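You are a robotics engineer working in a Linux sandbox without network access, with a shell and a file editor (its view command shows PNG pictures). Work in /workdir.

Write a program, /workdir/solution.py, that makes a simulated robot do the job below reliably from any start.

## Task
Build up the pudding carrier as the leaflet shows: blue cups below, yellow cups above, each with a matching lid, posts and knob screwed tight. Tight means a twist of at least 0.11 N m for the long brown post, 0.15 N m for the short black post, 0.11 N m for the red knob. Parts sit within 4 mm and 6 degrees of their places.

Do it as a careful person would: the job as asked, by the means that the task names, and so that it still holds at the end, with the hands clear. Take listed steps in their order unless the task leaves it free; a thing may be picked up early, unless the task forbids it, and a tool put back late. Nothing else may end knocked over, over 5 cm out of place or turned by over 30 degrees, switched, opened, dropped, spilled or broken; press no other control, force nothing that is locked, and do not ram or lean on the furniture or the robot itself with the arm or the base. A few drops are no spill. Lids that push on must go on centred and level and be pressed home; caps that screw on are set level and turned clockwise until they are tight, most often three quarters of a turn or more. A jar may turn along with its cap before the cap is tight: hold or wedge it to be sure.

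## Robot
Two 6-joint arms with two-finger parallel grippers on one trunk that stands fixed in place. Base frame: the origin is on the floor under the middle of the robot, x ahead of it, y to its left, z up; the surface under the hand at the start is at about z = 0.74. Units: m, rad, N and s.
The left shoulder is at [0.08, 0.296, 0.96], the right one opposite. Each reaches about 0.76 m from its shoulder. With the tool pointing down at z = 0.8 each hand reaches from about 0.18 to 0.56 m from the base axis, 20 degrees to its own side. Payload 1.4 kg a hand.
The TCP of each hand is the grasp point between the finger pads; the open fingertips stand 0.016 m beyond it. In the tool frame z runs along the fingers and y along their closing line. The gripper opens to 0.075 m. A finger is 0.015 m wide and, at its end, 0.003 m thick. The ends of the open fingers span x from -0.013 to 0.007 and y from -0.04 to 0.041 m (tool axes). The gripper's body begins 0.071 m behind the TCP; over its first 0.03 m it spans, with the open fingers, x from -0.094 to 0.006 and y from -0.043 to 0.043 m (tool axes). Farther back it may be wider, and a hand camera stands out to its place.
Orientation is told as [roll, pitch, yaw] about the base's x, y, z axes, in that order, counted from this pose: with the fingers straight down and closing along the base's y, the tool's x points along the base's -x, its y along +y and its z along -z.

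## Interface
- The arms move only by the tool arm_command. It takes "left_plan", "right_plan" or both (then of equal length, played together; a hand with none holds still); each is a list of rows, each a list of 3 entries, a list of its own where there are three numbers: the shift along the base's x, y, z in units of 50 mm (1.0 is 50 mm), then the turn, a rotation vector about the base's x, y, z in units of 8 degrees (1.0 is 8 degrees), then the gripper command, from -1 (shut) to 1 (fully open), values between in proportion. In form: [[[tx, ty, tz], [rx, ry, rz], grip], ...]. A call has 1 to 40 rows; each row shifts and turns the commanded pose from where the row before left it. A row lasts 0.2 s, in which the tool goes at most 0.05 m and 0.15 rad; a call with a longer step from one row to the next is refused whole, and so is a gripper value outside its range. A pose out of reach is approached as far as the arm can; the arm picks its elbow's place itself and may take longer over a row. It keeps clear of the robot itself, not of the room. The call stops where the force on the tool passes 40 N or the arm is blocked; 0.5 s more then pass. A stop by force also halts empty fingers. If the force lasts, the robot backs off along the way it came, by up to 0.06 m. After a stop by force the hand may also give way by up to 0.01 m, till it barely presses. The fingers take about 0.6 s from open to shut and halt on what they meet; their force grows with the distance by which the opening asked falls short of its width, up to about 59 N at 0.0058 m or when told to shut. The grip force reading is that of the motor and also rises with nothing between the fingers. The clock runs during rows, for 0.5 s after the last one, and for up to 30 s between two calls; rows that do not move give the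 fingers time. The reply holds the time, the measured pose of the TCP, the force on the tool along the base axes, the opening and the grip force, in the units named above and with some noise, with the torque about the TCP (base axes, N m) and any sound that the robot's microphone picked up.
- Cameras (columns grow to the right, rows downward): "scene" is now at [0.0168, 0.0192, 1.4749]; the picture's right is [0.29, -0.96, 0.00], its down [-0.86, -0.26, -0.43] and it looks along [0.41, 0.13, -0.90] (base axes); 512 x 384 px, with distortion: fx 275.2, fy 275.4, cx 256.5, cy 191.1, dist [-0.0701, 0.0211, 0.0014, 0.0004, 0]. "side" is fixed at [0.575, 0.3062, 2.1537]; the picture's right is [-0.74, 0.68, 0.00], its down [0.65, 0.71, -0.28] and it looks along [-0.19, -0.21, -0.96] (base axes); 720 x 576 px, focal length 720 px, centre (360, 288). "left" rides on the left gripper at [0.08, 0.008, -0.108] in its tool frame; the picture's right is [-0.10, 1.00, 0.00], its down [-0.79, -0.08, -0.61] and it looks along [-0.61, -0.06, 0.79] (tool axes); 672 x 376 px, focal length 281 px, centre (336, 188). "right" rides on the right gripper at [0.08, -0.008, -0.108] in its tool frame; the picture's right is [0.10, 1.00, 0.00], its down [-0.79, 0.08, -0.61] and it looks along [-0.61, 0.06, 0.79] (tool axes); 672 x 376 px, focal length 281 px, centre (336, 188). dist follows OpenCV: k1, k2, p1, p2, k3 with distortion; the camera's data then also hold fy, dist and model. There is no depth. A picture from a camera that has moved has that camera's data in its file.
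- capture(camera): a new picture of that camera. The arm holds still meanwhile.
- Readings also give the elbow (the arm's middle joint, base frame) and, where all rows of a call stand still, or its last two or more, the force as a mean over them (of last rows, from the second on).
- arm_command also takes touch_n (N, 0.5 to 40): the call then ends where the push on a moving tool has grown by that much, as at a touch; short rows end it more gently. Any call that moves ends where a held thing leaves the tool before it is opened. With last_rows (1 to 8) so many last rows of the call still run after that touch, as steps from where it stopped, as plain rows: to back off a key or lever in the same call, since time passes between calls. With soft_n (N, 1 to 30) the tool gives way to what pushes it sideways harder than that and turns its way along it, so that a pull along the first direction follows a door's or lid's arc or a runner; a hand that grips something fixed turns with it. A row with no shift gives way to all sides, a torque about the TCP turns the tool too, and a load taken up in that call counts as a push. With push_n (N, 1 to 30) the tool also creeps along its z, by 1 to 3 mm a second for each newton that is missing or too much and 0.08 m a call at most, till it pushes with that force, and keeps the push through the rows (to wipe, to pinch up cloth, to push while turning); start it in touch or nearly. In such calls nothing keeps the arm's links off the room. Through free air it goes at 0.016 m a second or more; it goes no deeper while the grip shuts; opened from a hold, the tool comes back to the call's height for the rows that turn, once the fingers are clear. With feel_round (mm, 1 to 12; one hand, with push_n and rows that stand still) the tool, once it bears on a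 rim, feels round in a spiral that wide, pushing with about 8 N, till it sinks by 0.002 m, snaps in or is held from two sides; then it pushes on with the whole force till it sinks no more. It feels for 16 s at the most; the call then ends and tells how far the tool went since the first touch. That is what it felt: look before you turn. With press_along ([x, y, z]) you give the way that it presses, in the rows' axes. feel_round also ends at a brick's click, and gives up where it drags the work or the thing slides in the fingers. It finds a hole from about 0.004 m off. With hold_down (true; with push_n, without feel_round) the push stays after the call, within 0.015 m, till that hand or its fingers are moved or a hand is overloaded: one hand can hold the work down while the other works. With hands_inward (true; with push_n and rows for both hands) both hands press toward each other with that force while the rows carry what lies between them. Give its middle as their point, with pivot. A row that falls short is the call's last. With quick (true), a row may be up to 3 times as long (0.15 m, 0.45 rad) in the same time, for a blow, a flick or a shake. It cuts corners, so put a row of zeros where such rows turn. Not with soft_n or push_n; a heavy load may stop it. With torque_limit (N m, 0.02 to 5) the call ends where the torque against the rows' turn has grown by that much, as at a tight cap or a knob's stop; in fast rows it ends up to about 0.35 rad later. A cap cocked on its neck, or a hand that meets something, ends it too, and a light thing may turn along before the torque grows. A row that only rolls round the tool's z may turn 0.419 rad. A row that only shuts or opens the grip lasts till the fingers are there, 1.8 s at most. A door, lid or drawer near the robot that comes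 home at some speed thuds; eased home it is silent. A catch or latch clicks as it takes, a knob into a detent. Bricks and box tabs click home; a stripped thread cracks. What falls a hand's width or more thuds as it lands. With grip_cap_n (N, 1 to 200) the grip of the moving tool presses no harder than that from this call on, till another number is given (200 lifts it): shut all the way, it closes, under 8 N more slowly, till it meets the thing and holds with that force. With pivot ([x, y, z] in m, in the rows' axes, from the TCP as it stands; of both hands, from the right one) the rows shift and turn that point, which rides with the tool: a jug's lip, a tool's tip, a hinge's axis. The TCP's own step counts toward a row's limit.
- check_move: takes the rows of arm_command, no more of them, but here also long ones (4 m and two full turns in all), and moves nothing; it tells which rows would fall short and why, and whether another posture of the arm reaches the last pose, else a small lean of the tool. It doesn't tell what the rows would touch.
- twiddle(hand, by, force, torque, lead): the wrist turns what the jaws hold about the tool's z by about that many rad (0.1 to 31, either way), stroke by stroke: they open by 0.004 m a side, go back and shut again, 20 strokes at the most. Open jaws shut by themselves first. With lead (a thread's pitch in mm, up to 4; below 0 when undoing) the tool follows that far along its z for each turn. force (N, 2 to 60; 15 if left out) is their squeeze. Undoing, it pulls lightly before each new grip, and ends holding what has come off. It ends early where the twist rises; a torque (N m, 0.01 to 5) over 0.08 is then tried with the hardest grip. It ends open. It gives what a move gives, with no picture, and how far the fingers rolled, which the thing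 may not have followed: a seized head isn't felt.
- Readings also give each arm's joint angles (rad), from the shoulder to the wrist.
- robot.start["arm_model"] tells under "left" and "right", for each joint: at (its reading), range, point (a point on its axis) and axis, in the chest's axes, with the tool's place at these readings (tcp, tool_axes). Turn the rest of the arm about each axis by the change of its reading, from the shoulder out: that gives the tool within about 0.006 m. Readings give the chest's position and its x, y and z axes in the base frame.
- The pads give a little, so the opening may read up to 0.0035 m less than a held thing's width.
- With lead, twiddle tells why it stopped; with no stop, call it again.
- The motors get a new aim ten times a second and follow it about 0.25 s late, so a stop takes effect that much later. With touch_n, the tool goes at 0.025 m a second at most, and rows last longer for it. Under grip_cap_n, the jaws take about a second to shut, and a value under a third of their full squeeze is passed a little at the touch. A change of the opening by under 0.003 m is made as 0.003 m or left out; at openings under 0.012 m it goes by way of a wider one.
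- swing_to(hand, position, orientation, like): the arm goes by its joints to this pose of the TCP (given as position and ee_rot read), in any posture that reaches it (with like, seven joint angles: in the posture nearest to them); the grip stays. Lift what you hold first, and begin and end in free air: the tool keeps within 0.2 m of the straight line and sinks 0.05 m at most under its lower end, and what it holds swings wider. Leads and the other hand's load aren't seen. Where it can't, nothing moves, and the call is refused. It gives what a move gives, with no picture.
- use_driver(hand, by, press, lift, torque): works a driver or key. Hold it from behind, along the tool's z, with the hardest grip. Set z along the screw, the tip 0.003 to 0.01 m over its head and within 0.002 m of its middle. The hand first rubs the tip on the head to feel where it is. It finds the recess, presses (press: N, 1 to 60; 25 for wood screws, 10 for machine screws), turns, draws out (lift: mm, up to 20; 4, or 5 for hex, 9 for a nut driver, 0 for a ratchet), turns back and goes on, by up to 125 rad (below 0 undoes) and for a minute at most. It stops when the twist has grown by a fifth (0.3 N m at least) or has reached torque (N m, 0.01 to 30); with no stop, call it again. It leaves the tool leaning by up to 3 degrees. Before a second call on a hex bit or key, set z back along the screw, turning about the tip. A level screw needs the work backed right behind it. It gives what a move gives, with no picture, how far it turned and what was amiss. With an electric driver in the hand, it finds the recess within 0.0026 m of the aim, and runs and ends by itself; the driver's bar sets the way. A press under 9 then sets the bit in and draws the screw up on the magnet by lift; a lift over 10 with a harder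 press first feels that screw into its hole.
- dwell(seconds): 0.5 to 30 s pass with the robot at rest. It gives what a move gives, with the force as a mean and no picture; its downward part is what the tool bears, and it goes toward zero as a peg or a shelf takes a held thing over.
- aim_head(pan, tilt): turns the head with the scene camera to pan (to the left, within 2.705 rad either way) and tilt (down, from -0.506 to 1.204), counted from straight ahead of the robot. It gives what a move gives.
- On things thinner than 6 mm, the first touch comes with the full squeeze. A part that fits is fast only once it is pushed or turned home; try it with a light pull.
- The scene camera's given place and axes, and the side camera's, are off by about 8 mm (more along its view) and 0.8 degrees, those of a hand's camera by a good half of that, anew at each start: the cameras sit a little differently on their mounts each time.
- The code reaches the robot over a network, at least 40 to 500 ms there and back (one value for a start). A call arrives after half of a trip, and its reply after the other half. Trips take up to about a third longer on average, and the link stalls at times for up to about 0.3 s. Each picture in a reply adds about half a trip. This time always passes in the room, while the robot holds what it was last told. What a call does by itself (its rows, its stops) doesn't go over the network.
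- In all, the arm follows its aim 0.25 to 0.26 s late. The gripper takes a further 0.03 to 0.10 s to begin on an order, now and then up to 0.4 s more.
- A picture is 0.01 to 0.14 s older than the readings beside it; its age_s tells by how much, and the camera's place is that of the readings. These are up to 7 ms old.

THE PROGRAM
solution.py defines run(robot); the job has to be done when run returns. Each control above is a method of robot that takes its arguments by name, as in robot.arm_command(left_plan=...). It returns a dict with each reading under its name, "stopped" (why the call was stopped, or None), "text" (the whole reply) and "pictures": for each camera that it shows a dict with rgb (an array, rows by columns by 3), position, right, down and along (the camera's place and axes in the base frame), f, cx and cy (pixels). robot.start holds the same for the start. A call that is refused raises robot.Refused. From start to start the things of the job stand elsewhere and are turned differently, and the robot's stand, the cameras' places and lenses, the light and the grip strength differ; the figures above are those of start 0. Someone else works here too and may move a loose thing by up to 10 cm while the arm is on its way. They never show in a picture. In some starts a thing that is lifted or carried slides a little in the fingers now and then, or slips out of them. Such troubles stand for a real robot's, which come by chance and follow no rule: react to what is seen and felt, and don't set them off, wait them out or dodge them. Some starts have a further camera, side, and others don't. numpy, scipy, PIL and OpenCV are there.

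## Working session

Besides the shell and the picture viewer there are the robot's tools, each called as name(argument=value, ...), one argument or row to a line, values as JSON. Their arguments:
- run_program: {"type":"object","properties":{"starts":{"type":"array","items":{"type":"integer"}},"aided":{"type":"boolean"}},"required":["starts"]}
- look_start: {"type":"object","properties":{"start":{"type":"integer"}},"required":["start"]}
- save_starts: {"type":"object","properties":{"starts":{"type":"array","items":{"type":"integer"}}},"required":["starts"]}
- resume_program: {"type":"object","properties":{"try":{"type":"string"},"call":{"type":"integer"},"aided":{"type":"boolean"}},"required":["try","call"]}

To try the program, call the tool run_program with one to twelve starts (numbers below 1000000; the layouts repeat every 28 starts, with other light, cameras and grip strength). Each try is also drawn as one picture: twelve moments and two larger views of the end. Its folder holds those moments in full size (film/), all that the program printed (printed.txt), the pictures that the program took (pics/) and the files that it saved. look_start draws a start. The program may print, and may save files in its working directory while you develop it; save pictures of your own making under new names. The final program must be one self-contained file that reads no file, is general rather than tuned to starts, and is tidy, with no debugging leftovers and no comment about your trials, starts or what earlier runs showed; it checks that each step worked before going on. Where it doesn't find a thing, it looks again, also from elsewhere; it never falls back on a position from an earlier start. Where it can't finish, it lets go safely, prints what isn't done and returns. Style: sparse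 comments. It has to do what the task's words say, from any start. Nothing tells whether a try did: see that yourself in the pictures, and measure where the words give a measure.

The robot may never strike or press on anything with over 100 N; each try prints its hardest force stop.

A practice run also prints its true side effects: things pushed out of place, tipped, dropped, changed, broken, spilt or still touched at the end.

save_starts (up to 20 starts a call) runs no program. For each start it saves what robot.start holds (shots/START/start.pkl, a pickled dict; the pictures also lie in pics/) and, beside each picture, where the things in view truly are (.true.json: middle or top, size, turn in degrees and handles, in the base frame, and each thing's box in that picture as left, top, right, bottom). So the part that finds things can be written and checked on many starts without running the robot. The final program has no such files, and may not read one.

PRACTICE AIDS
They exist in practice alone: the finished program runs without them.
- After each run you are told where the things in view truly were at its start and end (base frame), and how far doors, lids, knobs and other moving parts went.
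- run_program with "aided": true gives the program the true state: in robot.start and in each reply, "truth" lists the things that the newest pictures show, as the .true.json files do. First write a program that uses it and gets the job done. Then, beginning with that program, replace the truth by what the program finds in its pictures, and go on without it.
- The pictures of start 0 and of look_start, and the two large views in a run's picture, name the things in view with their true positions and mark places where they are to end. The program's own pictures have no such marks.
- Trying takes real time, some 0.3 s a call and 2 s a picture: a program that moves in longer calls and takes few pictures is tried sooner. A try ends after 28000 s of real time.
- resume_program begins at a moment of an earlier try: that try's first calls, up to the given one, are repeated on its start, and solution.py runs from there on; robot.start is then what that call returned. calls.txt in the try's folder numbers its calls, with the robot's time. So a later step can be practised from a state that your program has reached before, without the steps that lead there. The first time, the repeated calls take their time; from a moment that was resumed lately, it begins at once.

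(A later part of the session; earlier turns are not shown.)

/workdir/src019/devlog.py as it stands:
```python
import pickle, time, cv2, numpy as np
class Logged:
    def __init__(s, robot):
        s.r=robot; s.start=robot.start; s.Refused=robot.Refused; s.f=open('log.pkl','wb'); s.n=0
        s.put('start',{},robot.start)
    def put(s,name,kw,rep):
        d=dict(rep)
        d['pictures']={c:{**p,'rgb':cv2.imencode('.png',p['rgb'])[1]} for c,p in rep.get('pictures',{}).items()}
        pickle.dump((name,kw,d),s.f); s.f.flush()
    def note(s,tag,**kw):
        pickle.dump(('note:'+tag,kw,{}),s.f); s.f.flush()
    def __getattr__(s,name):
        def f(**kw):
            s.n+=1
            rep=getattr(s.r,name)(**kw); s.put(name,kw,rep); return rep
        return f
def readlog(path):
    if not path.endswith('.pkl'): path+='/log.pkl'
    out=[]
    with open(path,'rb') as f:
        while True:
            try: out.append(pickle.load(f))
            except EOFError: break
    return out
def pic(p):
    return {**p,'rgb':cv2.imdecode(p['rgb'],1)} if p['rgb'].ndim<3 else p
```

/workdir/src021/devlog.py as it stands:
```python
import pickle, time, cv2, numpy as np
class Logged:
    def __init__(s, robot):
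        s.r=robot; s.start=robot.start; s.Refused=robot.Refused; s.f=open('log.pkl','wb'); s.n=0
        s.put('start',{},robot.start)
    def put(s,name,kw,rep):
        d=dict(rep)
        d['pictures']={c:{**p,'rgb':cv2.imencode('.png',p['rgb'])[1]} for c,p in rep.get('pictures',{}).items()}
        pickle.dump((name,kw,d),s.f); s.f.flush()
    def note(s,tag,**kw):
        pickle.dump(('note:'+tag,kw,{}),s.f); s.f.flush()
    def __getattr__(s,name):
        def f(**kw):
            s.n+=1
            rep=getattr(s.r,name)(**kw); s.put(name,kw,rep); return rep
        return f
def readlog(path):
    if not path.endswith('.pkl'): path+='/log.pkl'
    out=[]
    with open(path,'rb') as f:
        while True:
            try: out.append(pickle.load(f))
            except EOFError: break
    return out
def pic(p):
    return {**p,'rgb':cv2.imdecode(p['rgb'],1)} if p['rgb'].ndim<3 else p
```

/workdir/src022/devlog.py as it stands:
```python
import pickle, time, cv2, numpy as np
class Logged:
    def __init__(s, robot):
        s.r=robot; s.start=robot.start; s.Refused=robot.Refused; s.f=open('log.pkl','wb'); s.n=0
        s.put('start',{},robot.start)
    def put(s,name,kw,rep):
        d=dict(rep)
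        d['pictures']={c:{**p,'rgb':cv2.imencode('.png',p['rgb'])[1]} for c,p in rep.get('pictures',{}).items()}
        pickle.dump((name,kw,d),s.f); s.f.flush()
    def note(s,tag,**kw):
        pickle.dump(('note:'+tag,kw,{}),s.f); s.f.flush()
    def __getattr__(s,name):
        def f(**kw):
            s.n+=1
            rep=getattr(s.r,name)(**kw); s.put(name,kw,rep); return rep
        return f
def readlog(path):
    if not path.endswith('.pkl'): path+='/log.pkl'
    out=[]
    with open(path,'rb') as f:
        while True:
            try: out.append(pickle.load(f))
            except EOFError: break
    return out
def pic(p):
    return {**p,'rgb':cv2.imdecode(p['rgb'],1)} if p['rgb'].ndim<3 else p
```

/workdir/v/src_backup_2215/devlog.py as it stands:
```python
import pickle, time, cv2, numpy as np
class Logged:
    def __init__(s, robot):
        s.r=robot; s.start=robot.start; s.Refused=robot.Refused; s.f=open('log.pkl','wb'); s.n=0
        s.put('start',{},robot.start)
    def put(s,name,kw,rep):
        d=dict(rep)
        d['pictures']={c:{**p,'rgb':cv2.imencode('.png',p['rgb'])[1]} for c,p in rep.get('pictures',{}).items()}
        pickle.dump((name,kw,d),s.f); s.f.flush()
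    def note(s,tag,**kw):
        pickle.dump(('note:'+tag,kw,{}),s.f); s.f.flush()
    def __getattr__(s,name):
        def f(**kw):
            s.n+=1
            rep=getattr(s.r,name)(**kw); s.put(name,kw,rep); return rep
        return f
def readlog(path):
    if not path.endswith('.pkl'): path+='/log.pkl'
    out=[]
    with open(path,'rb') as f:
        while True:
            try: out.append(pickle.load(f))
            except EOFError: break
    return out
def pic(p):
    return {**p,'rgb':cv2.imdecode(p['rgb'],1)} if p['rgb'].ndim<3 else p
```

run_program(
  starts=[3,4,6,7,8,9,11,12,13,15,16,17],
  aided=true,
)

```text
start 3: the program ran to its end; ended at 2599 s after 1237 calls; force stops 0; side effects: none; picture: runs/024_start3/film.png
truly, at the start (base frame, m): upper tier middle [0.568, -0.399, 0.764], turned 92.0 degrees; blue pudding cup middle [0.588, 0.244, 0.775], turned 180.0 degrees; blue cup lid middle [0.589, 0.133, 0.767], turned 18.0 degrees; blue pudding cup middle [0.686, 0.107, 0.769], turned -133.0 degrees; blue cup lid middle [0.405, 0.135, 0.767], turned -7.0 degrees; blue pudding cup middle [0.544, -0.244, 0.775], turned -128.0 degrees; blue cup lid middle [0.412, -0.279, 0.767], turned -36.0 degrees; yellow pudding cup middle [0.686, -0.03, 0.769], turned 65.0 degrees; yellow cup lid middle [0.364, -0.097, 0.767], turned 143.0 degrees; yellow pudding cup middle [0.334, 0.233, 0.77], turned 97.0 degrees; yellow cup lid middle [0.428, 0.225, 0.767], turned -144.0 degrees; yellow pudding cup middle [0.494, 0.045, 0.775], turned 58.0 degrees; yellow cup lid middle [0.389, -0.442, 0.767], turned -55.0 degrees; long brown post middle [0.32, -0.285, 0.753], turned 175.0 degrees; short black post middle [0.34, -0.183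, 0.76], turned 138.0 degrees; red knob middle [0.659, -0.112, 0.767], turned 48.0 degrees
truly, at the end (base frame, m): upper tier middle [0.528, -0.1, 0.849], turned 149.0 degrees; blue pudding cup middle [0.554, -0.146, 0.788], turned -104.0 degrees; blue cup lid middle [0.472, -0.102, 0.816], turned -50.0 degrees; blue pudding cup middle [0.473, -0.101, 0.788], turned -123.0 degrees; blue cup lid middle [0.555, -0.146, 0.816], turned -51.0 degrees; blue pudding cup middle [0.555, -0.055, 0.788], turned -34.0 degrees; blue cup lid middle [0.556, -0.054, 0.816], turned 64.0 degrees; yellow pudding cup middle [0.554, -0.147, 0.863], turned 74.0 degrees; yellow cup lid middle [0.557, -0.054, 0.891], turned 75.0 degrees; yellow pudding cup middle [0.476, -0.1, 0.863], turned -10.0 degrees; yellow cup lid middle [0.476, -0.101, 0.891], turned -95.0 degrees; yellow pudding cup middle [0.556, -0.054, 0.863], turned 97.0 degrees; yellow cup lid middle [0.555, -0.147, 0.891], turned 64.0 degrees; long brown post middle [0.528, -0.1, 0.819], turned -83.0 degrees; short black post middle [0.528, -0.1, 0.897], turned -137.0 degrees; red knob middle [0.528, -0.1, 0.936], turned -24.0 degrees
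Setback: the right arm stopped: stopped in row 4 (right hand): the held thing left the tool; the commanded pose is now the measured one
Setback: the blue lid has slipped from the fingers
Setback: the left arm stopped: stopped in row 9 (left hand): the held thing left the tool; the commanded pose is now the measured one
The pudding carrier is built.

start 4: the program ran to its end; ended at 1879 s after 883 calls; force stops 0; side effects: none; picture: runs/024_start4/film.png
truly, at the start (base frame, m): upper tier middle [0.519, -0.285, 0.764], turned -90.0 degrees; blue pudding cup middle [0.603, 0.152, 0.775], turned -120.0 degrees; blue cup lid middle [0.479, 0.342, 0.762], turned 174.0 degrees; blue pudding cup middle [0.437, 0.195, 0.775], turned -166.0 degrees; blue cup lid middle [0.287, 0.135, 0.762], turned 6.0 degrees; blue pudding cup middle [0.311, -0.178, 0.775], turned -169.0 degrees; blue cup lid middle [0.289, -0.257, 0.763], turned 81.0 degrees; yellow pudding cup middle [0.56, 0.244, 0.775], turned -166.0 degrees; yellow cup lid middle [0.325, 0.005, 0.767], turned -121.0 degrees; yellow pudding cup middle [0.582, 0.374, 0.767], turned 6.0 degrees; yellow cup lid middle [0.359, 0.274, 0.767], turned -90.0 degrees; yellow pudding cup middle [0.449, 0.106, 0.775], turned -125.0 degrees; yellow cup lid middle [0.3, -0.348, 0.767], turned 94.0 degrees; long brown post middle [0.645, -0.062, 0.757], turned 169.0 degrees; short black post middle [0.281, 0.189, 0.758], turned -130.0 degrees; red knob middle [0.339, -0.11, 0.767], turned -90.0 degrees
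truly, at the end (base frame, m): upper tier middle [0.478, -0.05, 0.849], turned -92.0 degrees; blue pudding cup middle [0.425, -0.051, 0.788], turned -105.0 degrees; blue cup lid middle [0.508, -0.097, 0.816], turned 86.0 degrees; blue pudding cup middle [0.507, -0.097, 0.788], turned -167.0 degrees; blue cup lid middle [0.508, -0.006, 0.816], turned -155.0 degrees; blue pudding cup middle [0.506, -0.005, 0.788], turned 166.0 degrees; blue cup lid middle [0.426, -0.051, 0.816], turned 169.0 degrees; yellow pudding cup middle [0.506, -0.005, 0.863], turned -146.0 degrees; yellow cup lid middle [0.425, -0.05, 0.891], turned -138.0 degrees; yellow pudding cup middle [0.424, -0.049, 0.863], turned -153.0 degrees; yellow cup lid middle [0.502, -0.099, 0.891], turned -55.0 degrees; yellow pudding cup middle [0.502, -0.098, 0.863], turned -117.0 degrees; yellow cup lid middle [0.507, -0.004, 0.891], turned 64.0 degrees; long brown post middle [0.478, -0.05, 0.819], turned 23.0 degrees; short black post middle [0.478, -0.05, 0.897], turned 51.0 degrees; red knob middle [0.478, -0.05, 0.936], turned -166.0 degrees
The pudding carrier is built.

start 6: the program ran to its end; ended at 2180 s after 1020 calls; force stops 0; side effects: none; picture: runs/024_start6/film.png
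truly, at the start (base frame, m): upper tier middle [0.519, -0.185, 0.764], turned -90.0 degrees; blue pudding cup middle [0.347, 0.245, 0.775], turned 7.0 degrees; blue cup lid middle [0.474, 0.394, 0.767], turned 158.0 degrees; blue pudding cup middle [0.585, 0.332, 0.775], turned 155.0 degrees; blue cup lid middle [0.499, 0.278, 0.767], turned -95.0 degrees; blue pudding cup middle [0.328, -0.159, 0.775], turned -178.0 degrees; blue cup lid middle [0.372, -0.289, 0.767], turned 47.0 degrees; yellow pudding cup middle [0.659, 0.111, 0.767], turned 104.0 degrees; yellow cup lid middle [0.376, 0.324, 0.767], turned -14.0 degrees; yellow pudding cup middle [0.568, 0.426, 0.775], turned 114.0 degrees; yellow cup lid middle [0.351, 0.425, 0.767], turned 7.0 degrees; yellow pudding cup middle [0.459, 0.2, 0.775], turned -90.0 degrees; yellow cup lid middle [0.469, -0.325, 0.767], turned 162.0 degrees; long brown post middle [0.272, 0.179, 0.757], turned 132.0 degrees; short black post middle [0.598, -0.038, 0.766], turned -118.0 degrees; red knob middle [0.356, 0.121, 0.767], turned -82.0 degrees
truly, at the end (base frame, m): upper tier middle [0.475, 0.066, 0.849], turned -104.0 degrees; blue pudding cup middle [0.489, 0.016, 0.788], turned 58.0 degrees; blue cup lid middle [0.422, 0.08, 0.816], turned 142.0 degrees; blue pudding cup middle [0.423, 0.079, 0.788], turned 63.0 degrees; blue cup lid middle [0.515, 0.103, 0.816], turned -34.0 degrees; blue pudding cup middle [0.515, 0.104, 0.788], turned -70.0 degrees; blue cup lid middle [0.489, 0.016, 0.816], turned 171.0 degrees; yellow pudding cup middle [0.488, 0.015, 0.863], turned -152.0 degrees; yellow cup lid middle [0.424, 0.077, 0.891], turned -59.0 degrees; yellow pudding cup middle [0.424, 0.078, 0.863], turned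 84.0 degrees; yellow cup lid middle [0.513, 0.103, 0.891], turned -94.0 degrees; yellow pudding cup middle [0.514, 0.103, 0.863], turned -55.0 degrees; yellow cup lid middle [0.487, 0.016, 0.891], turned 121.0 degrees; long brown post middle [0.475, 0.066, 0.819], turned -145.0 degrees; short black post middle [0.475, 0.066, 0.897], turned 55.0 degrees; red knob middle [0.475, 0.066, 0.936], turned 99.0 degrees
The pudding carrier is built.

start 7: the program ran to its end; ended at 1779 s after 912 calls; force stops 0; side effects: none; picture: runs/024_start7/film.png
truly, at the start (base frame, m): upper tier middle [0.525, -0.219, 0.764], turned 96.0 degrees; blue pudding cup middle [0.553, 0.184, 0.775], turned -2.0 degrees; blue cup lid middle [0.464, 0.414, 0.767], turned -127.0 degrees; blue pudding cup middle [0.461, 0.33, 0.775], turned -95.0 degrees; blue cup lid middle [0.307, 0.206, 0.767], turned 127.0 degrees; blue pudding cup middle [0.314, -0.075, 0.775], turned -136.0 degrees; blue cup lid middle [0.305, -0.184, 0.767], turned -144.0 degrees; yellow pudding cup middle [0.592, 0.285, 0.775], turned -114.0 degrees; yellow cup lid middle [0.335, 0.294, 0.767], turned 117.0 degrees; yellow pudding cup middle [0.586, 0.375, 0.775], turned -81.0 degrees; yellow cup lid middle [0.303, 0.383, 0.767], turned 10.0 degrees; yellow pudding cup middle [0.419, 0.219, 0.775], turned 91.0 degrees; yellow cup lid middle [0.354, -0.318, 0.767], turned -7.0 degrees; long brown post middle [0.332, 0.087, 0.767], turned 31.0 degrees; short black post middle [0.34, 0.005, 0.766], turned 95.0 degrees; red knob middle [0.604, 0.061, 0.767], turned -54.0 degrees
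truly, at the end (base frame, m): upper tier middle [0.478, 0.051, 0.849], turned 149.0 degrees; blue pudding cup middle [0.423, 0.053, 0.788], turned -18.0 degrees; blue cup lid middle [0.506, 0.003, 0.816], turned -174.0 degrees; blue pudding cup middle [0.506, 0.003, 0.788], turned -70.0 degrees; blue cup lid middle [0.505, 0.099, 0.816], turned 9.0 degrees; blue pudding cup middle [0.506, 0.098, 0.788], turned -83.0 degrees; blue cup lid middle [0.423, 0.054, 0.816], turned 147.0 degrees; yellow pudding cup middle [0.425, 0.052, 0.863], turned -177.0 degrees; yellow cup lid middle [0.506, 0.005, 0.891], turned 144.0 degrees; yellow pudding cup middle [0.505, 0.004, 0.863], turned -97.0 degrees; yellow cup lid middle [0.424, 0.052, 0.891], turned 49.0 degrees; yellow pudding cup middle [0.508, 0.098, 0.863], turned 25.0 degrees; yellow cup lid middle [0.507, 0.098, 0.891], turned -159.0 degrees; long brown post middle [0.478, 0.051, 0.819], turned -116.0 degrees; short black post middle [0.478, 0.051, 0.897], turned -142.0 degrees; red knob middle [0.478, 0.051, 0.936], turned -108.0 degrees
Setback: the yellow lid can't be set down as it is held
The pudding carrier is built.

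start 8: the program ran to its end; ended at 1756 s after 926 calls; force stops 0; side effects: none; picture: runs/024_start8/film.png
truly, at the start (base frame, m): upper tier middle [0.519, -0.391, 0.764], turned 19.0 degrees; blue pudding cup middle [0.559, 0.05, 0.775], turned -90.0 degrees; blue cup lid middle [0.455, 0.21, 0.767], turned 75.0 degrees; blue pudding cup middle [0.475, 0.123, 0.775], turned -10.0 degrees; blue cup lid middle [0.337, 0.05, 0.767], turned -61.0 degrees; blue pudding cup middle [0.359, -0.25, 0.775], turned -90.0 degrees; blue cup lid middle [0.334, -0.325, 0.767], turned 70.0 degrees; yellow pudding cup middle [0.559, 0.137, 0.775], turned -90.0 degrees; yellow cup lid middle [0.338, 0.148, 0.767], turned -114.0 degrees; yellow pudding cup middle [0.564, 0.26, 0.775], turned -173.0 degrees; yellow cup lid middle [0.334, 0.244, 0.767], turned 12.0 degrees; yellow pudding cup middle [0.417, 0.047, 0.775], turned -6.0 degrees; yellow cup lid middle [0.287, -0.439, 0.762], turned -93.0 degrees; long brown post middle [0.613, -0.009, 0.767], turned -81.0 degrees; short black post middle [0.338, -0.134, 0.766], turned -166.0 degrees; red knob middle [0.304, -0.186, 0.767], turned -179.0 degrees
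truly, at the end (base frame, m): upper tier middle [0.479, -0.1, 0.849], turned 32.0 degrees; blue pudding cup middle [0.427, -0.1, 0.788], turned -44.0 degrees; blue cup lid middle [0.426, -0.101, 0.816], turned -50.0 degrees; blue pudding cup middle [0.507, -0.054, 0.788], turned 10.0 degrees; blue cup lid middle [0.507, -0.146, 0.816], turned -98.0 degrees; blue pudding cup middle [0.506, -0.147, 0.788], turned -130.0 degrees; blue cup lid middle [0.508, -0.055, 0.816], turned -170.0 degrees; yellow pudding cup middle [0.425, -0.102, 0.863], turned 177.0 degrees; yellow cup lid middle [0.508, -0.146, 0.891], turned -167.0 degrees; yellow pudding cup middle [0.504, -0.053, 0.863], turned 81.0 degrees; yellow cup lid middle [0.504, -0.054, 0.891], turned 45.0 degrees; yellow pudding cup middle [0.507, -0.145, 0.863], turned -63.0 degrees; yellow cup lid middle [0.427, -0.103, 0.891], turned -166.0 degrees; long brown post middle [0.479, -0.1, 0.819], turned 77.0 degrees; short black post middle [0.479, -0.1, 0.897], turned 94.0 degrees; red knob middle [0.479, -0.1, 0.936], turned -110.0 degrees
Setback: the right arm stopped: stopped in row 4 (right hand): the held thing left the tool; the commanded pose is now the measured one
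The pudding carrier is built.

start 9: the program ran to its end; ended at 1699 s after 856 calls; force stops 0; side effects: none; picture: runs/024_start9/film.png
truly, at the start (base frame, m): upper tier middle [0.525, -0.409, 0.764], turned 119.0 degrees; blue pudding cup middle [0.566, 0.136, 0.775], turned 136.0 degrees; blue cup lid middle [0.435, 0.243, 0.767], turned 176.0 degrees; blue pudding cup middle [0.459, 0.137, 0.775], turned -90.0 degrees; blue cup lid middle [0.317, -0.022, 0.767], turned 1.0 degrees; blue pudding cup middle [0.442, -0.237, 0.775], turned 156.0 degrees; blue cup lid middle [0.346, -0.335, 0.767], turned -79.0 degrees; yellow pudding cup middle [0.527, 0.253, 0.775], turned 90.0 degrees; yellow cup lid middle [0.316, 0.126, 0.767], turned 41.0 degrees; yellow pudding cup middle [0.636, 0.233, 0.769], turned -126.0 degrees; yellow cup lid middle [0.287, 0.273, 0.762], turned -13.0 degrees; yellow pudding cup middle [0.466, 0.06, 0.775], turned 103.0 degrees; yellow cup lid middle [0.312, -0.438, 0.767], turned 176.0 degrees; long brown post middle [0.332, -0.089, 0.767], turned 153.0 degrees; short black post middle [0.362, -0.154, 0.766], turned 36.0 degrees; red knob middle [0.303, -0.162, 0.767], turned 163.0 degrees
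truly, at the end (base frame, m): upper tier middle [0.479, -0.1, 0.849], turned 150.0 degrees; blue pudding cup middle [0.426, -0.101, 0.788], turned 75.0 degrees; blue cup lid middle [0.506, -0.146, 0.816], turned 165.0 degrees; blue pudding cup middle [0.506, -0.146, 0.788], turned -56.0 degrees; blue cup lid middle [0.506, -0.054, 0.816], turned -35.0 degrees; blue pudding cup middle [0.505, -0.054, 0.788], turned -89.0 degrees; blue cup lid middle [0.425, -0.101, 0.816], turned -79.0 degrees; yellow pudding cup middle [0.505, -0.054, 0.863], turned 85.0 degrees; yellow cup lid middle [0.505, -0.053, 0.891], turned 35.0 degrees; yellow pudding cup middle [0.427, -0.1, 0.863], turned -179.0 degrees; yellow cup lid middle [0.428, -0.099, 0.891], turned -112.0 degrees; yellow pudding cup middle [0.506, -0.145, 0.863], turned 62.0 degrees; yellow cup lid middle [0.507, -0.144, 0.891], turned -50.0 degrees; long brown post middle [0.479, -0.1, 0.819], turned -164.0 degrees; short black post middle [0.479, -0.1, 0.897], turned -65.0 degrees; red knob middle [0.479, -0.1, 0.936], turned -107.0 degrees
The pudding carrier is built.

start 11: the program ran to its end; ended at 1487 s after 815 calls; force stops 0; side effects: none; picture: runs/024_start11/film.png
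truly, at the start (base frame, m): upper tier middle [0.495, -0.325, 0.764], turned 80.0 degrees; blue pudding cup middle [0.534, 0.154, 0.775], turned -153.0 degrees; blue cup lid middle [0.406, 0.344, 0.767], turned 156.0 degrees; blue pudding cup middle [0.392, 0.236, 0.775], turned 127.0 degrees; blue cup lid middle [0.309, 0.15, 0.767], turned -90.0 degrees; blue pudding cup middle [0.281, -0.246, 0.775], turned -50.0 degrees; blue cup lid middle [0.54, -0.158, 0.767], turned -29.0 degrees; yellow pudding cup middle [0.52, 0.247, 0.775], turned -106.0 degrees; yellow cup lid middle [0.237, 0.273, 0.762], turned -163.0 degrees; yellow pudding cup middle [0.511, 0.374, 0.775], turned 40.0 degrees; yellow cup lid middle [0.265, 0.389, 0.763], turned 143.0 degrees; yellow pudding cup middle [0.388, 0.136, 0.775], turned 169.0 degrees; yellow cup lid middle [0.325, -0.375, 0.767], turned -54.0 degrees; long brown post middle [0.214, 0.105, 0.753], turned 180.0 degrees; short black post middle [0.319, 0.209, 0.766], turned -65.0 degrees; red knob middle [0.291, -0.073, 0.767], turned -28.0 degrees
truly, at the end (base frame, m): upper tier middle [0.429, 0.001, 0.849], turned 30.0 degrees; blue pudding cup middle [0.457, 0.047, 0.788], turned 142.0 degrees; blue cup lid middle [0.457, -0.045, 0.816], turned 125.0 degrees; blue pudding cup middle [0.375, 0.001, 0.788], turned -8.0 degrees; blue cup lid middle [0.456, 0.046, 0.816], turned -61.0 degrees; blue pudding cup middle [0.457, -0.045, 0.788], turned -85.0 degrees; blue cup lid middle [0.374, 0.002, 0.816], turned 126.0 degrees; yellow pudding cup middle [0.376, 0.0, 0.863], turned -180.0 degrees; yellow cup lid middle [0.376, 0.0, 0.891], turned 63.0 degrees; yellow pudding cup middle [0.456, -0.045, 0.863], turned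 -40.0 degrees; yellow cup lid middle [0.456, 0.046, 0.891], turned 11.0 degrees; yellow pudding cup middle [0.455, 0.047, 0.863], turned 149.0 degrees; yellow cup lid middle [0.456, -0.043, 0.891], turned -94.0 degrees; long brown post middle [0.429, 0.001, 0.819], turned 68.0 degrees; short black post middle [0.429, 0.001, 0.897], turned 146.0 degrees; red knob middle [0.429, 0.001, 0.936], turned 2.0 degrees
Setback: the left arm stopped: stopped in row 4 (left hand): the held thing left the tool; the commanded pose is now the measured one
The pudding carrier is built.

start 12: the program ran to its end; ended at 1701 s after 785 calls; force stops 0; side effects: none; picture: runs/024_start12/film.png
truly, at the start (base frame, m): upper tier middle [0.449, -0.395, 0.764], turned 90.0 degrees; blue pudding cup middle [0.505, -0.255, 0.775], turned -164.0 degrees; blue cup lid middle [0.433, 0.239, 0.767], turned -121.0 degrees; blue pudding cup middle [0.409, 0.137, 0.775], turned -90.0 degrees; blue cup lid middle [0.257, -0.023, 0.767], turned 13.0 degrees; blue pudding cup middle [0.269, -0.251, 0.775], turned -164.0 degrees; blue cup lid middle [0.309, -0.337, 0.767], turned -90.0 degrees; yellow pudding cup middle [0.527, 0.164, 0.775], turned 39.0 degrees; yellow cup lid middle [0.289, 0.143, 0.767], turned -79.0 degrees; yellow pudding cup middle [0.539, 0.273, 0.775], turned -104.0 degrees; yellow cup lid middle [0.305, 0.279, 0.767], turned 148.0 degrees; yellow pudding cup middle [0.409, 0.05, 0.775], turned -90.0 degrees; yellow cup lid middle [0.309, -0.424, 0.767], turned -90.0 degrees; long brown post middle [0.563, -0.098, 0.766], turned -123.0 degrees; short black post middle [0.257, -0.431, 0.766], turned 13.0 degrees; red knob middle [0.298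, -0.095, 0.767], turned 45.0 degrees
truly, at the end (base frame, m): upper tier middle [0.428, -0.099, 0.849], turned 28.0 degrees; blue pudding cup middle [0.454, -0.146, 0.788], turned -180.0 degrees; blue cup lid middle [0.457, -0.053, 0.816], turned 167.0 degrees; blue pudding cup middle [0.373, -0.098, 0.788], turned 114.0 degrees; blue cup lid middle [0.455, -0.145, 0.816], turned 38.0 degrees; blue pudding cup middle [0.457, -0.051, 0.788], turned -131.0 degrees; blue cup lid middle [0.373, -0.098, 0.816], turned -35.0 degrees; yellow pudding cup middle [0.456, -0.051, 0.863], turned 33.0 degrees; yellow cup lid middle [0.456, -0.146, 0.891], turned 168.0 degrees; yellow pudding cup middle [0.455, -0.146, 0.863], turned -122.0 degrees; yellow cup lid middle [0.456, -0.052, 0.891], turned 31.0 degrees; yellow pudding cup middle [0.376, -0.097, 0.863], turned 153.0 degrees; yellow cup lid middle [0.377, -0.097, 0.891], turned -57.0 degrees; long brown post middle [0.428, -0.098, 0.819], turned -138.0 degrees; short black post middle [0.428, -0.098, 0.897], turned -125.0 degrees; red knob middle [0.428, -0.098, 0.936], turned 53.0 degrees
The pudding carrier is built.

start 13: the program ran to its end; ended at 1938 s after 920 calls; force stops 0; side effects: none; picture: runs/024_start13/film.png
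truly, at the start (base frame, m): upper tier middle [0.575, -0.352, 0.764], turned -167.0 degrees; blue pudding cup middle [0.609, 0.1, 0.775], turned -90.0 degrees; blue cup lid middle [0.505, 0.283, 0.767], turned -60.0 degrees; blue pudding cup middle [0.529, 0.203, 0.775], turned -91.0 degrees; blue cup lid middle [0.36, -0.039, 0.767], turned 103.0 degrees; blue pudding cup middle [0.42, -0.182, 0.775], turned 1.0 degrees; blue cup lid middle [0.393, -0.258, 0.767], turned 13.0 degrees; yellow pudding cup middle [0.646, 0.187, 0.775], turned 34.0 degrees; yellow cup lid middle [0.359, 0.22, 0.767], turned -164.0 degrees; yellow pudding cup middle [0.632, 0.318, 0.775], turned 160.0 degrees; yellow cup lid middle [0.393, 0.31, 0.767], turned 161.0 degrees; yellow pudding cup middle [0.509, 0.1, 0.775], turned -90.0 degrees; yellow cup lid middle [0.355, -0.387, 0.767], turned -70.0 degrees; long brown post middle [0.668, 0.067, 0.767], turned 22.0 degrees; short black post middle [0.615, -0.213, 0.766], turned 38.0 degrees; red knob middle [0.495, -0.201, 0.767], turned -86.0 degrees
truly, at the end (base frame, m): upper tier middle [0.529, -0.05, 0.849], turned 152.0 degrees; blue pudding cup middle [0.556, -0.096, 0.788], turned 14.0 degrees; blue cup lid middle [0.557, -0.096, 0.816], turned 16.0 degrees; blue pudding cup middle [0.555, -0.004, 0.788], turned -130.0 degrees; blue cup lid middle [0.556, -0.005, 0.816], turned 44.0 degrees; blue pudding cup middle [0.474, -0.05, 0.788], turned 136.0 degrees; blue cup lid middle [0.473, -0.049, 0.816], turned 133.0 degrees; yellow pudding cup middle [0.477, -0.052, 0.863], turned -5.0 degrees; yellow cup lid middle [0.557, -0.097, 0.891], turned 156.0 degrees; yellow pudding cup middle [0.556, -0.003, 0.863], turned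 135.0 degrees; yellow cup lid middle [0.477, -0.053, 0.891], turned 62.0 degrees; yellow pudding cup middle [0.556, -0.096, 0.863], turned -115.0 degrees; yellow cup lid middle [0.557, -0.004, 0.891], turned -99.0 degrees; long brown post middle [0.529, -0.05, 0.819], turned -30.0 degrees; short black post middle [0.529, -0.05, 0.897], turned 86.0 degrees; red knob middle [0.529, -0.05, 0.936], turned -145.0 degrees
Setback: the long post has gone from its place
Setback: the long post can't be gripped where it lies
The pudding carrier is built.

start 15: the program ran to its end; ended at 1664 s after 819 calls; force stops 0; side effects: none; picture: runs/024_start15/film.png
truly, at the start (base frame, m): upper tier middle [0.469, -0.185, 0.764], turned -90.0 degrees; blue pudding cup middle [0.526, 0.193, 0.775], turned -170.0 degrees; blue cup lid middle [0.341, 0.38, 0.767], turned 117.0 degrees; blue pudding cup middle [0.446, 0.285, 0.775], turned -155.0 degrees; blue cup lid middle [0.264, 0.144, 0.767], turned -29.0 degrees; blue pudding cup middle [0.391, -0.326, 0.775], turned 13.0 degrees; blue cup lid middle [0.309, -0.187, 0.767], turned -90.0 degrees; yellow pudding cup middle [0.563, 0.12, 0.775], turned 94.0 degrees; yellow cup lid middle [0.309, 0.287, 0.767], turned -90.0 degrees; yellow pudding cup middle [0.563, 0.356, 0.775], turned -20.0 degrees; yellow cup lid middle [0.251, 0.404, 0.767], turned 49.0 degrees; yellow pudding cup middle [0.409, 0.2, 0.775], turned -90.0 degrees; yellow cup lid middle [0.24, -0.262, 0.763], turned -81.0 degrees; long brown post middle [0.58, 0.234, 0.764], turned -76.0 degrees; short black post middle [0.289, 0.05, 0.792], turned -90.0 degrees; red knob middle [0.277, -0.046, 0.767], turned -143.0 degrees
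truly, at the end (base frame, m): upper tier middle [0.429, 0.052, 0.849], turned -89.0 degrees; blue pudding cup middle [0.457, 0.097, 0.788], turned 144.0 degrees; blue cup lid middle [0.458, 0.097, 0.816], turned 92.0 degrees; blue pudding cup middle [0.375, 0.052, 0.788], turned 80.0 degrees; blue cup lid middle [0.376, 0.051, 0.816], turned -89.0 degrees; blue pudding cup middle [0.456, 0.005, 0.788], turned 22.0 degrees; blue cup lid middle [0.456, 0.006, 0.816], turned 10.0 degrees; yellow pudding cup middle [0.376, 0.052, 0.863], turned 131.0 degrees; yellow cup lid middle [0.454, 0.097, 0.891], turned -74.0 degrees; yellow pudding cup middle [0.454, 0.098, 0.863], turned -25.0 degrees; yellow cup lid middle [0.455, 0.006, 0.891], turned 74.0 degrees; yellow pudding cup middle [0.456, 0.006, 0.863], turned -50.0 degrees; yellow cup lid middle [0.377, 0.051, 0.891], turned 62.0 degrees; long brown post middle [0.43, 0.051, 0.819], turned 144.0 degrees; short black post middle [0.43, 0.051, 0.897], turned 1.0 degrees; red knob middle [0.43, 0.051, 0.936], turned -61.0 degrees
Setback: no free way for the right arm
The pudding carrier is built.

start 16: the program ran to its end; ended at 1849 s after 906 calls; force stops 0; side effects: none; picture: runs/024_start16/film.png
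truly, at the start (base frame, m): upper tier middle [0.522, -0.319, 0.764], turned -145.0 degrees; blue pudding cup middle [0.657, 0.056, 0.767], turned -51.0 degrees; blue cup lid middle [0.398, 0.275, 0.767], turned 153.0 degrees; blue pudding cup middle [0.493, 0.105, 0.775], turned -19.0 degrees; blue cup lid middle [0.325, 0.072, 0.767], turned -105.0 degrees; blue pudding cup middle [0.359, -0.2, 0.775], turned -90.0 degrees; blue cup lid middle [0.335, -0.294, 0.767], turned 111.0 degrees; yellow pudding cup middle [0.637, 0.168, 0.768], turned 79.0 degrees; yellow cup lid middle [0.289, 0.232, 0.763], turned 151.0 degrees; yellow pudding cup middle [0.607, 0.347, 0.769], turned 55.0 degrees; yellow cup lid middle [0.313, 0.341, 0.762], turned 12.0 degrees; yellow pudding cup middle [0.489, 0.314, 0.775], turned 105.0 degrees; yellow cup lid middle [0.348, -0.423, 0.767], turned 110.0 degrees; long brown post middle [0.313, -0.028, 0.767], turned 37.0 degrees; short black post middle [0.612, -0.146, 0.764], turned 68.0 degrees; red knob middle [0.324, -0.135, 0.767], turned -73.0 degrees
truly, at the end (base frame, m): upper tier middle [0.479, -0.051, 0.849], turned 152.0 degrees; blue pudding cup middle [0.427, -0.052, 0.788], turned -30.0 degrees; blue cup lid middle [0.507, -0.006, 0.816], turned 28.0 degrees; blue pudding cup middle [0.509, -0.097, 0.788], turned 28.0 degrees; blue cup lid middle [0.51, -0.097, 0.816], turned -168.0 degrees; blue pudding cup middle [0.507, -0.005, 0.788], turned 22.0 degrees; blue cup lid middle [0.428, -0.052, 0.816], turned 178.0 degrees; yellow pudding cup middle [0.426, -0.053, 0.863], turned 37.0 degrees; yellow cup lid middle [0.426, -0.052, 0.891], turned 42.0 degrees; yellow pudding cup middle [0.504, -0.005, 0.863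], turned 3.0 degrees; yellow cup lid middle [0.503, -0.005, 0.891], turned -111.0 degrees; yellow pudding cup middle [0.507, -0.095, 0.863], turned 8.0 degrees; yellow cup lid middle [0.507, -0.094, 0.891], turned 77.0 degrees; long brown post middle [0.48, -0.051, 0.819], turned -143.0 degrees; short black post middle [0.48, -0.051, 0.897], turned -81.0 degrees; red knob middle [0.48, -0.051, 0.936], turned -149.0 degrees
The pudding carrier is built.

start 17: the program ran to its end; ended at 1494 s after 799 calls; force stops 0; side effects: none; picture: runs/024_start17/film.png
truly, at the start (base frame, m): upper tier middle [0.464, -0.205, 0.764], turned -76.0 degrees; blue pudding cup middle [0.586, 0.131, 0.769], turned -120.0 degrees; blue cup lid middle [0.58, 0.432, 0.762], turned 91.0 degrees; blue pudding cup middle [0.275, 0.397, 0.775], turned -30.0 degrees; blue cup lid middle [0.255, 0.203, 0.767], turned -161.0 degrees; blue pudding cup middle [0.27, -0.086, 0.775], turned 52.0 degrees; blue cup lid middle [0.266, -0.177, 0.767], turned -117.0 degrees; yellow pudding cup middle [0.477, 0.297, 0.775], turned 178.0 degrees; yellow cup lid middle [0.309, 0.287, 0.767], turned -90.0 degrees; yellow pudding cup middle [0.5, 0.474, 0.767], turned -180.0 degrees; yellow cup lid middle [0.354, 0.366, 0.767], turned 179.0 degrees; yellow pudding cup middle [0.389, 0.268, 0.775], turned -78.0 degrees; yellow cup lid middle [0.263, -0.281, 0.767], turned -12.0 degrees; long brown post middle [0.37, -0.069, 0.767], turned -178.0 degrees; short black post middle [0.288, 0.125, 0.766], turned -13.0 degrees; red knob middle [0.289, -0.01, 0.767], turned -90.0 degrees
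truly, at the end (base frame, m): upper tier middle [0.43, 0.051, 0.849], turned -91.0 degrees; blue pudding cup middle [0.377, 0.05, 0.788], turned -160.0 degrees; blue cup lid middle [0.377, 0.049, 0.816], turned 41.0 degrees; blue pudding cup middle [0.459, 0.096, 0.788], turned -16.0 degrees; blue cup lid middle [0.458, 0.096, 0.816], turned 173.0 degrees; blue pudding cup middle [0.457, 0.003, 0.788], turned 121.0 degrees; blue cup lid middle [0.457, 0.003, 0.816], turned -20.0 degrees; yellow pudding cup middle [0.459, 0.098, 0.863], turned -167.0 degrees; yellow cup lid middle [0.457, 0.004, 0.891], turned -51.0 degrees; yellow pudding cup middle [0.377, 0.052, 0.863], turned 123.0 degrees; yellow cup lid middle [0.459, 0.097, 0.891], turned -133.0 degrees; yellow pudding cup middle [0.457, 0.005, 0.863], turned 156.0 degrees; yellow cup lid middle [0.378, 0.052, 0.891], turned 112.0 degrees; long brown post middle [0.43, 0.051, 0.819], turned -144.0 degrees; short black post middle [0.43, 0.051, 0.897], turned -171.0 degrees; red knob middle [0.43, 0.051, 0.936], turned -64.0 degrees
The pudding carrier is built.
```

```bash
cd /workdir
for s in 3 6 7; do echo $s; grep probe runs/024_start$s/dev.txt | python -c "
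import sys,re,collections
D=collections.OrderedDict()
for l in sys.stdin:
    m=re.match(r'.*probe (\w+)(?: post)? (\d) (\d+) (\S+) T \[(.*?)\] F \[(.*?)\] lag \[(.*?)\] \[(.*?)\] (.*)',l)
    D.setdefault((m[1],m[2]),[]).append((float(m[4]),float(m[5].split()[2]),[int(x) for x in m[8].split(',')],m[9]))
for (n,g),v in D.items():
    k={'long':0,'short':2,'knob':3}[n]
    if g=='0': print(' ',n,'free',' '.join('%.0f'%x[1] for x in v[::2]))
    else:
        y0=v[0][2]; w=lambda a:(a+180)%360-180
        print(' ',n,' '.join('%d%s:%.0f'%(w(y0[k]-x[2][k]),'(%d)'%w(y0[j]-x[2][j]) if (j:={'long':0,'short':0,'knob':2}[n])!=k and abs(w(y0[j]-x[2][j]))>1 else '',x[1]) for x in v),'hand',v[-1][0],set(x[3] for x in v))
"; done; python t_th.py 024 | grep -v "^runs" | cut -c1-150
```

```text
3
  long free 60 50 60 50 30 10 30 30
  long 0:150 1:210 3:220 5:220 6:340 6:420 6:540 6:500 6:470 6:410 6:390 6:360 6:310 6:230 6:280 6:330 hand 29.9 {'None None'}
  short free 50 40 50 50 20 70 30 70 90 50 90 50
  short 0:130 2:160 4:180 6:170 7:200 8:200 9:190 10:240 12:290 13:230 14:320 16:310 18:320 19:320 21:340 22:380 24:380 25:400 26:440 28:440 28:450 28:440 29:430 29:350 hand 46.1 {'None None'}
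  knob free 50 50 70 70 60 10 40 40
  knob 0:70 2:180 4:120 6:210 8:190 10:190 11:220 13:240 15:230 17:210 18:360 18:300 19:330 19(2):290 19(2):290 19(2):240 hand 30.8 {'None None'}
6
  long free 10 30 40 30 50 30 20 30
  long 0:120 2:170 4:210 5:240 7:190 8:220 10:230 12:300 12:400 12:470 12:560 hand 18.9 {'None None'}
  short free 10 50 40 20 40 20 10 40 60 30 40 50
  short 0:130 1:150 3:130 5:220 7:170 8:180 10:170 12:270 14:250 16:240 17:290 19:310 21:340 23:350 24:350 26:390 28:470 29:500 30:480 32:490 34:540 35:540 37:560 hand 43.1 {'None None'}
  knob free 30 10 20 70 60 -20 20 50 40 30 40 30 20 80 50 40
  knob 0:60 3:40 5:80 7:60 9:80 11:80 13:60 15:70 17:80 19:80 21:0 23:50 25:60 27:50 29:40 31:100 -112:170 -109:120 -108:170 -106:170 -104:130 -102:200 -101:150 -99:150 -97:180 -95:200 -93:240 -93:510 -92(2):590 hand 23.2 {'None None'}
7
  long free 10 40 30 40 30 60 40 50
  long 0:160 2:180 4:180 6:170 8:160 9:190 11:260 13:260 15:250 15:440 15:530 15:530 15:540 15:470 15:410 15:320 hand 29.9 {'None None'}
  short free 20 30 40 50 80 30 40 40 40 60 80 60
  short 0:140 2:180 4:200 6:200 7:190 9:230 11:210 13:260 14:260 16:330 18:360 19:370 21:370 23:390 25:460 26:440 28:480 29:510 31:490 31:480 31:420 32:430 32:370 32:300 hand 46.4 {'None None'}
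  knob free 30 60 -10 50 70 10 30 70
  knob 0:180 1:250 2:420 3(2):500 5(3):560 hand 7.2 {'None None'}
   long 0.07*:1422 0.07*:1425 0.25*:1440 0.25*:1440 0.25*:1440
   short 0.07*:1437 0.07*:1441 0.20*:1444 0.20*:1446 0.20*:1460 0.20*:1461 0.20*:1461
   knob 0.07:2135 0.07*:2140 0.07*:2141 0.16*:2154 0.16*:2155 0.16*:2156
   long 0.07*:1429 0.07*:1432 0.25*:1442 0.25*:1442 0.25*:1442
   short 0.07*:1450 0.07*:1447 0.20*:1458 0.20*:1458 0.20*:1459
   knob 0.07*:2143 0.07*:2144 0.16*:2153 0.16*:2154 0.16*:2155
   long 0.07*:1420 0.07*:1423 0.25*:1440 0.25*:1440 0.25*:1440
   short 0.07:1435 0.07*:1440 0.07*:1443 0.20*:1447 0.20*:1447 0.20*:1456 0.20*:1456 0.20*:1456
   knob 0.07:2122 0.07*:2139 0.07*:2142 0.16*:2145 0.16*:2150 0.16*:2152 0.16*:2153
   long 0.07*:1411 0.07*:1421 0.25*:1441 0.25*:1441 0.25*:1441
   short 0.07*:1433 0.07*:1441 0.20*:1456 0.20*:1457 0.20*:1466 0.20*:1467 0.20*:1467
   knob 0.07*:2141 0.07*:2140 0.16*:2149 0.16*:2150 0.16*:2153
   long 0.07*:1424 0.07*:1427 0.25*:1439 0.25*:1439 0.25*:1438
   short 0.07:1406 0.07*:1438 0.07*:1441 0.20*:1457 0.20*:1458 0.20*:1459
   knob 0.07*:2146 0.07*:2148 0.16*:2153 0.16*:2154 0.16*:2160 0.16*:2160 0.16*:2160(+3)
   long 0.07*:1431 0.07*:1433 0.25*:1442 0.25*:1442 0.25*:1442
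   short 0.07*:1436 0.07*:1438 0.20:1458 0.07*:1458 0.07*:1458 0.18*:1460 0.18*:1459 0.18*:1460
   knob 0.07:2109 0.07*:2143 0.07*:2145 0.16*:2160 0.16*:2160 0.16*:2160
   long 0.07*:1427 0.07*:1433
   short 0.07*:1448 0.07*:1446
   knob 0.07:2115 0.07*:2142 0.07*:2142
   long 0.07*:1430 0.07*:1432 0.25*:1440 0.25*:1440 0.25*:1440
   short 0.07:1397 0.07*:1438 0.07*:1440 0.20*:1451 0.20*:1452 0.20*:1454
   knob 0.07*:2139 0.07*:2141 0.16*:2144 0.16*:2158 0.16*:2160 0.16*:2161
   long 0.07*:1434 0.07*:1442
   short 0.07*:1442 0.07*:1442
   knob 0.07:2146 0.07:2271 0.07:2397 0.07:2522 0.07:2647 0.07:2772 0.07:2896 0.07:3020 0.07:3146 0.07:3271 0.07:3396 0.07*:3424 0.07*:3426
   long 0.07*:1423 0.07*:1425
   short 0.07:1393 0.07*:1436 0.07*:1445
   knob 0.07*:2153 0.07*:2156
   long 0.07*:1424 0.07*:1426 0.25*:1440 0.25*:1440 0.25*:1440
   short 0.07:1442 0.07*:1446 0.07*:1446 0.20*:1458 0.20*:1458 0.20*:1459
   knob 0.07*:2144 0.07*:2146 0.16*:2153 0.16*:2153 0.16*:2160 0.16*:2160 0.16*:2160
   long 0.07:1411 0.07*:1428 0.07*:1425 0.25*:1440 0.25*:1440 0.25*:1440
   short 0.07*:1437 0.07*:1440 0.20*:1448 0.20*:1450 0.20*:1456 0.20*:1458 0.20*:1457
   knob 0.07*:2147 0.07*:2144 0.16*:2146 0.16*:2151 0.16*:2152 0.16*:2153
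```

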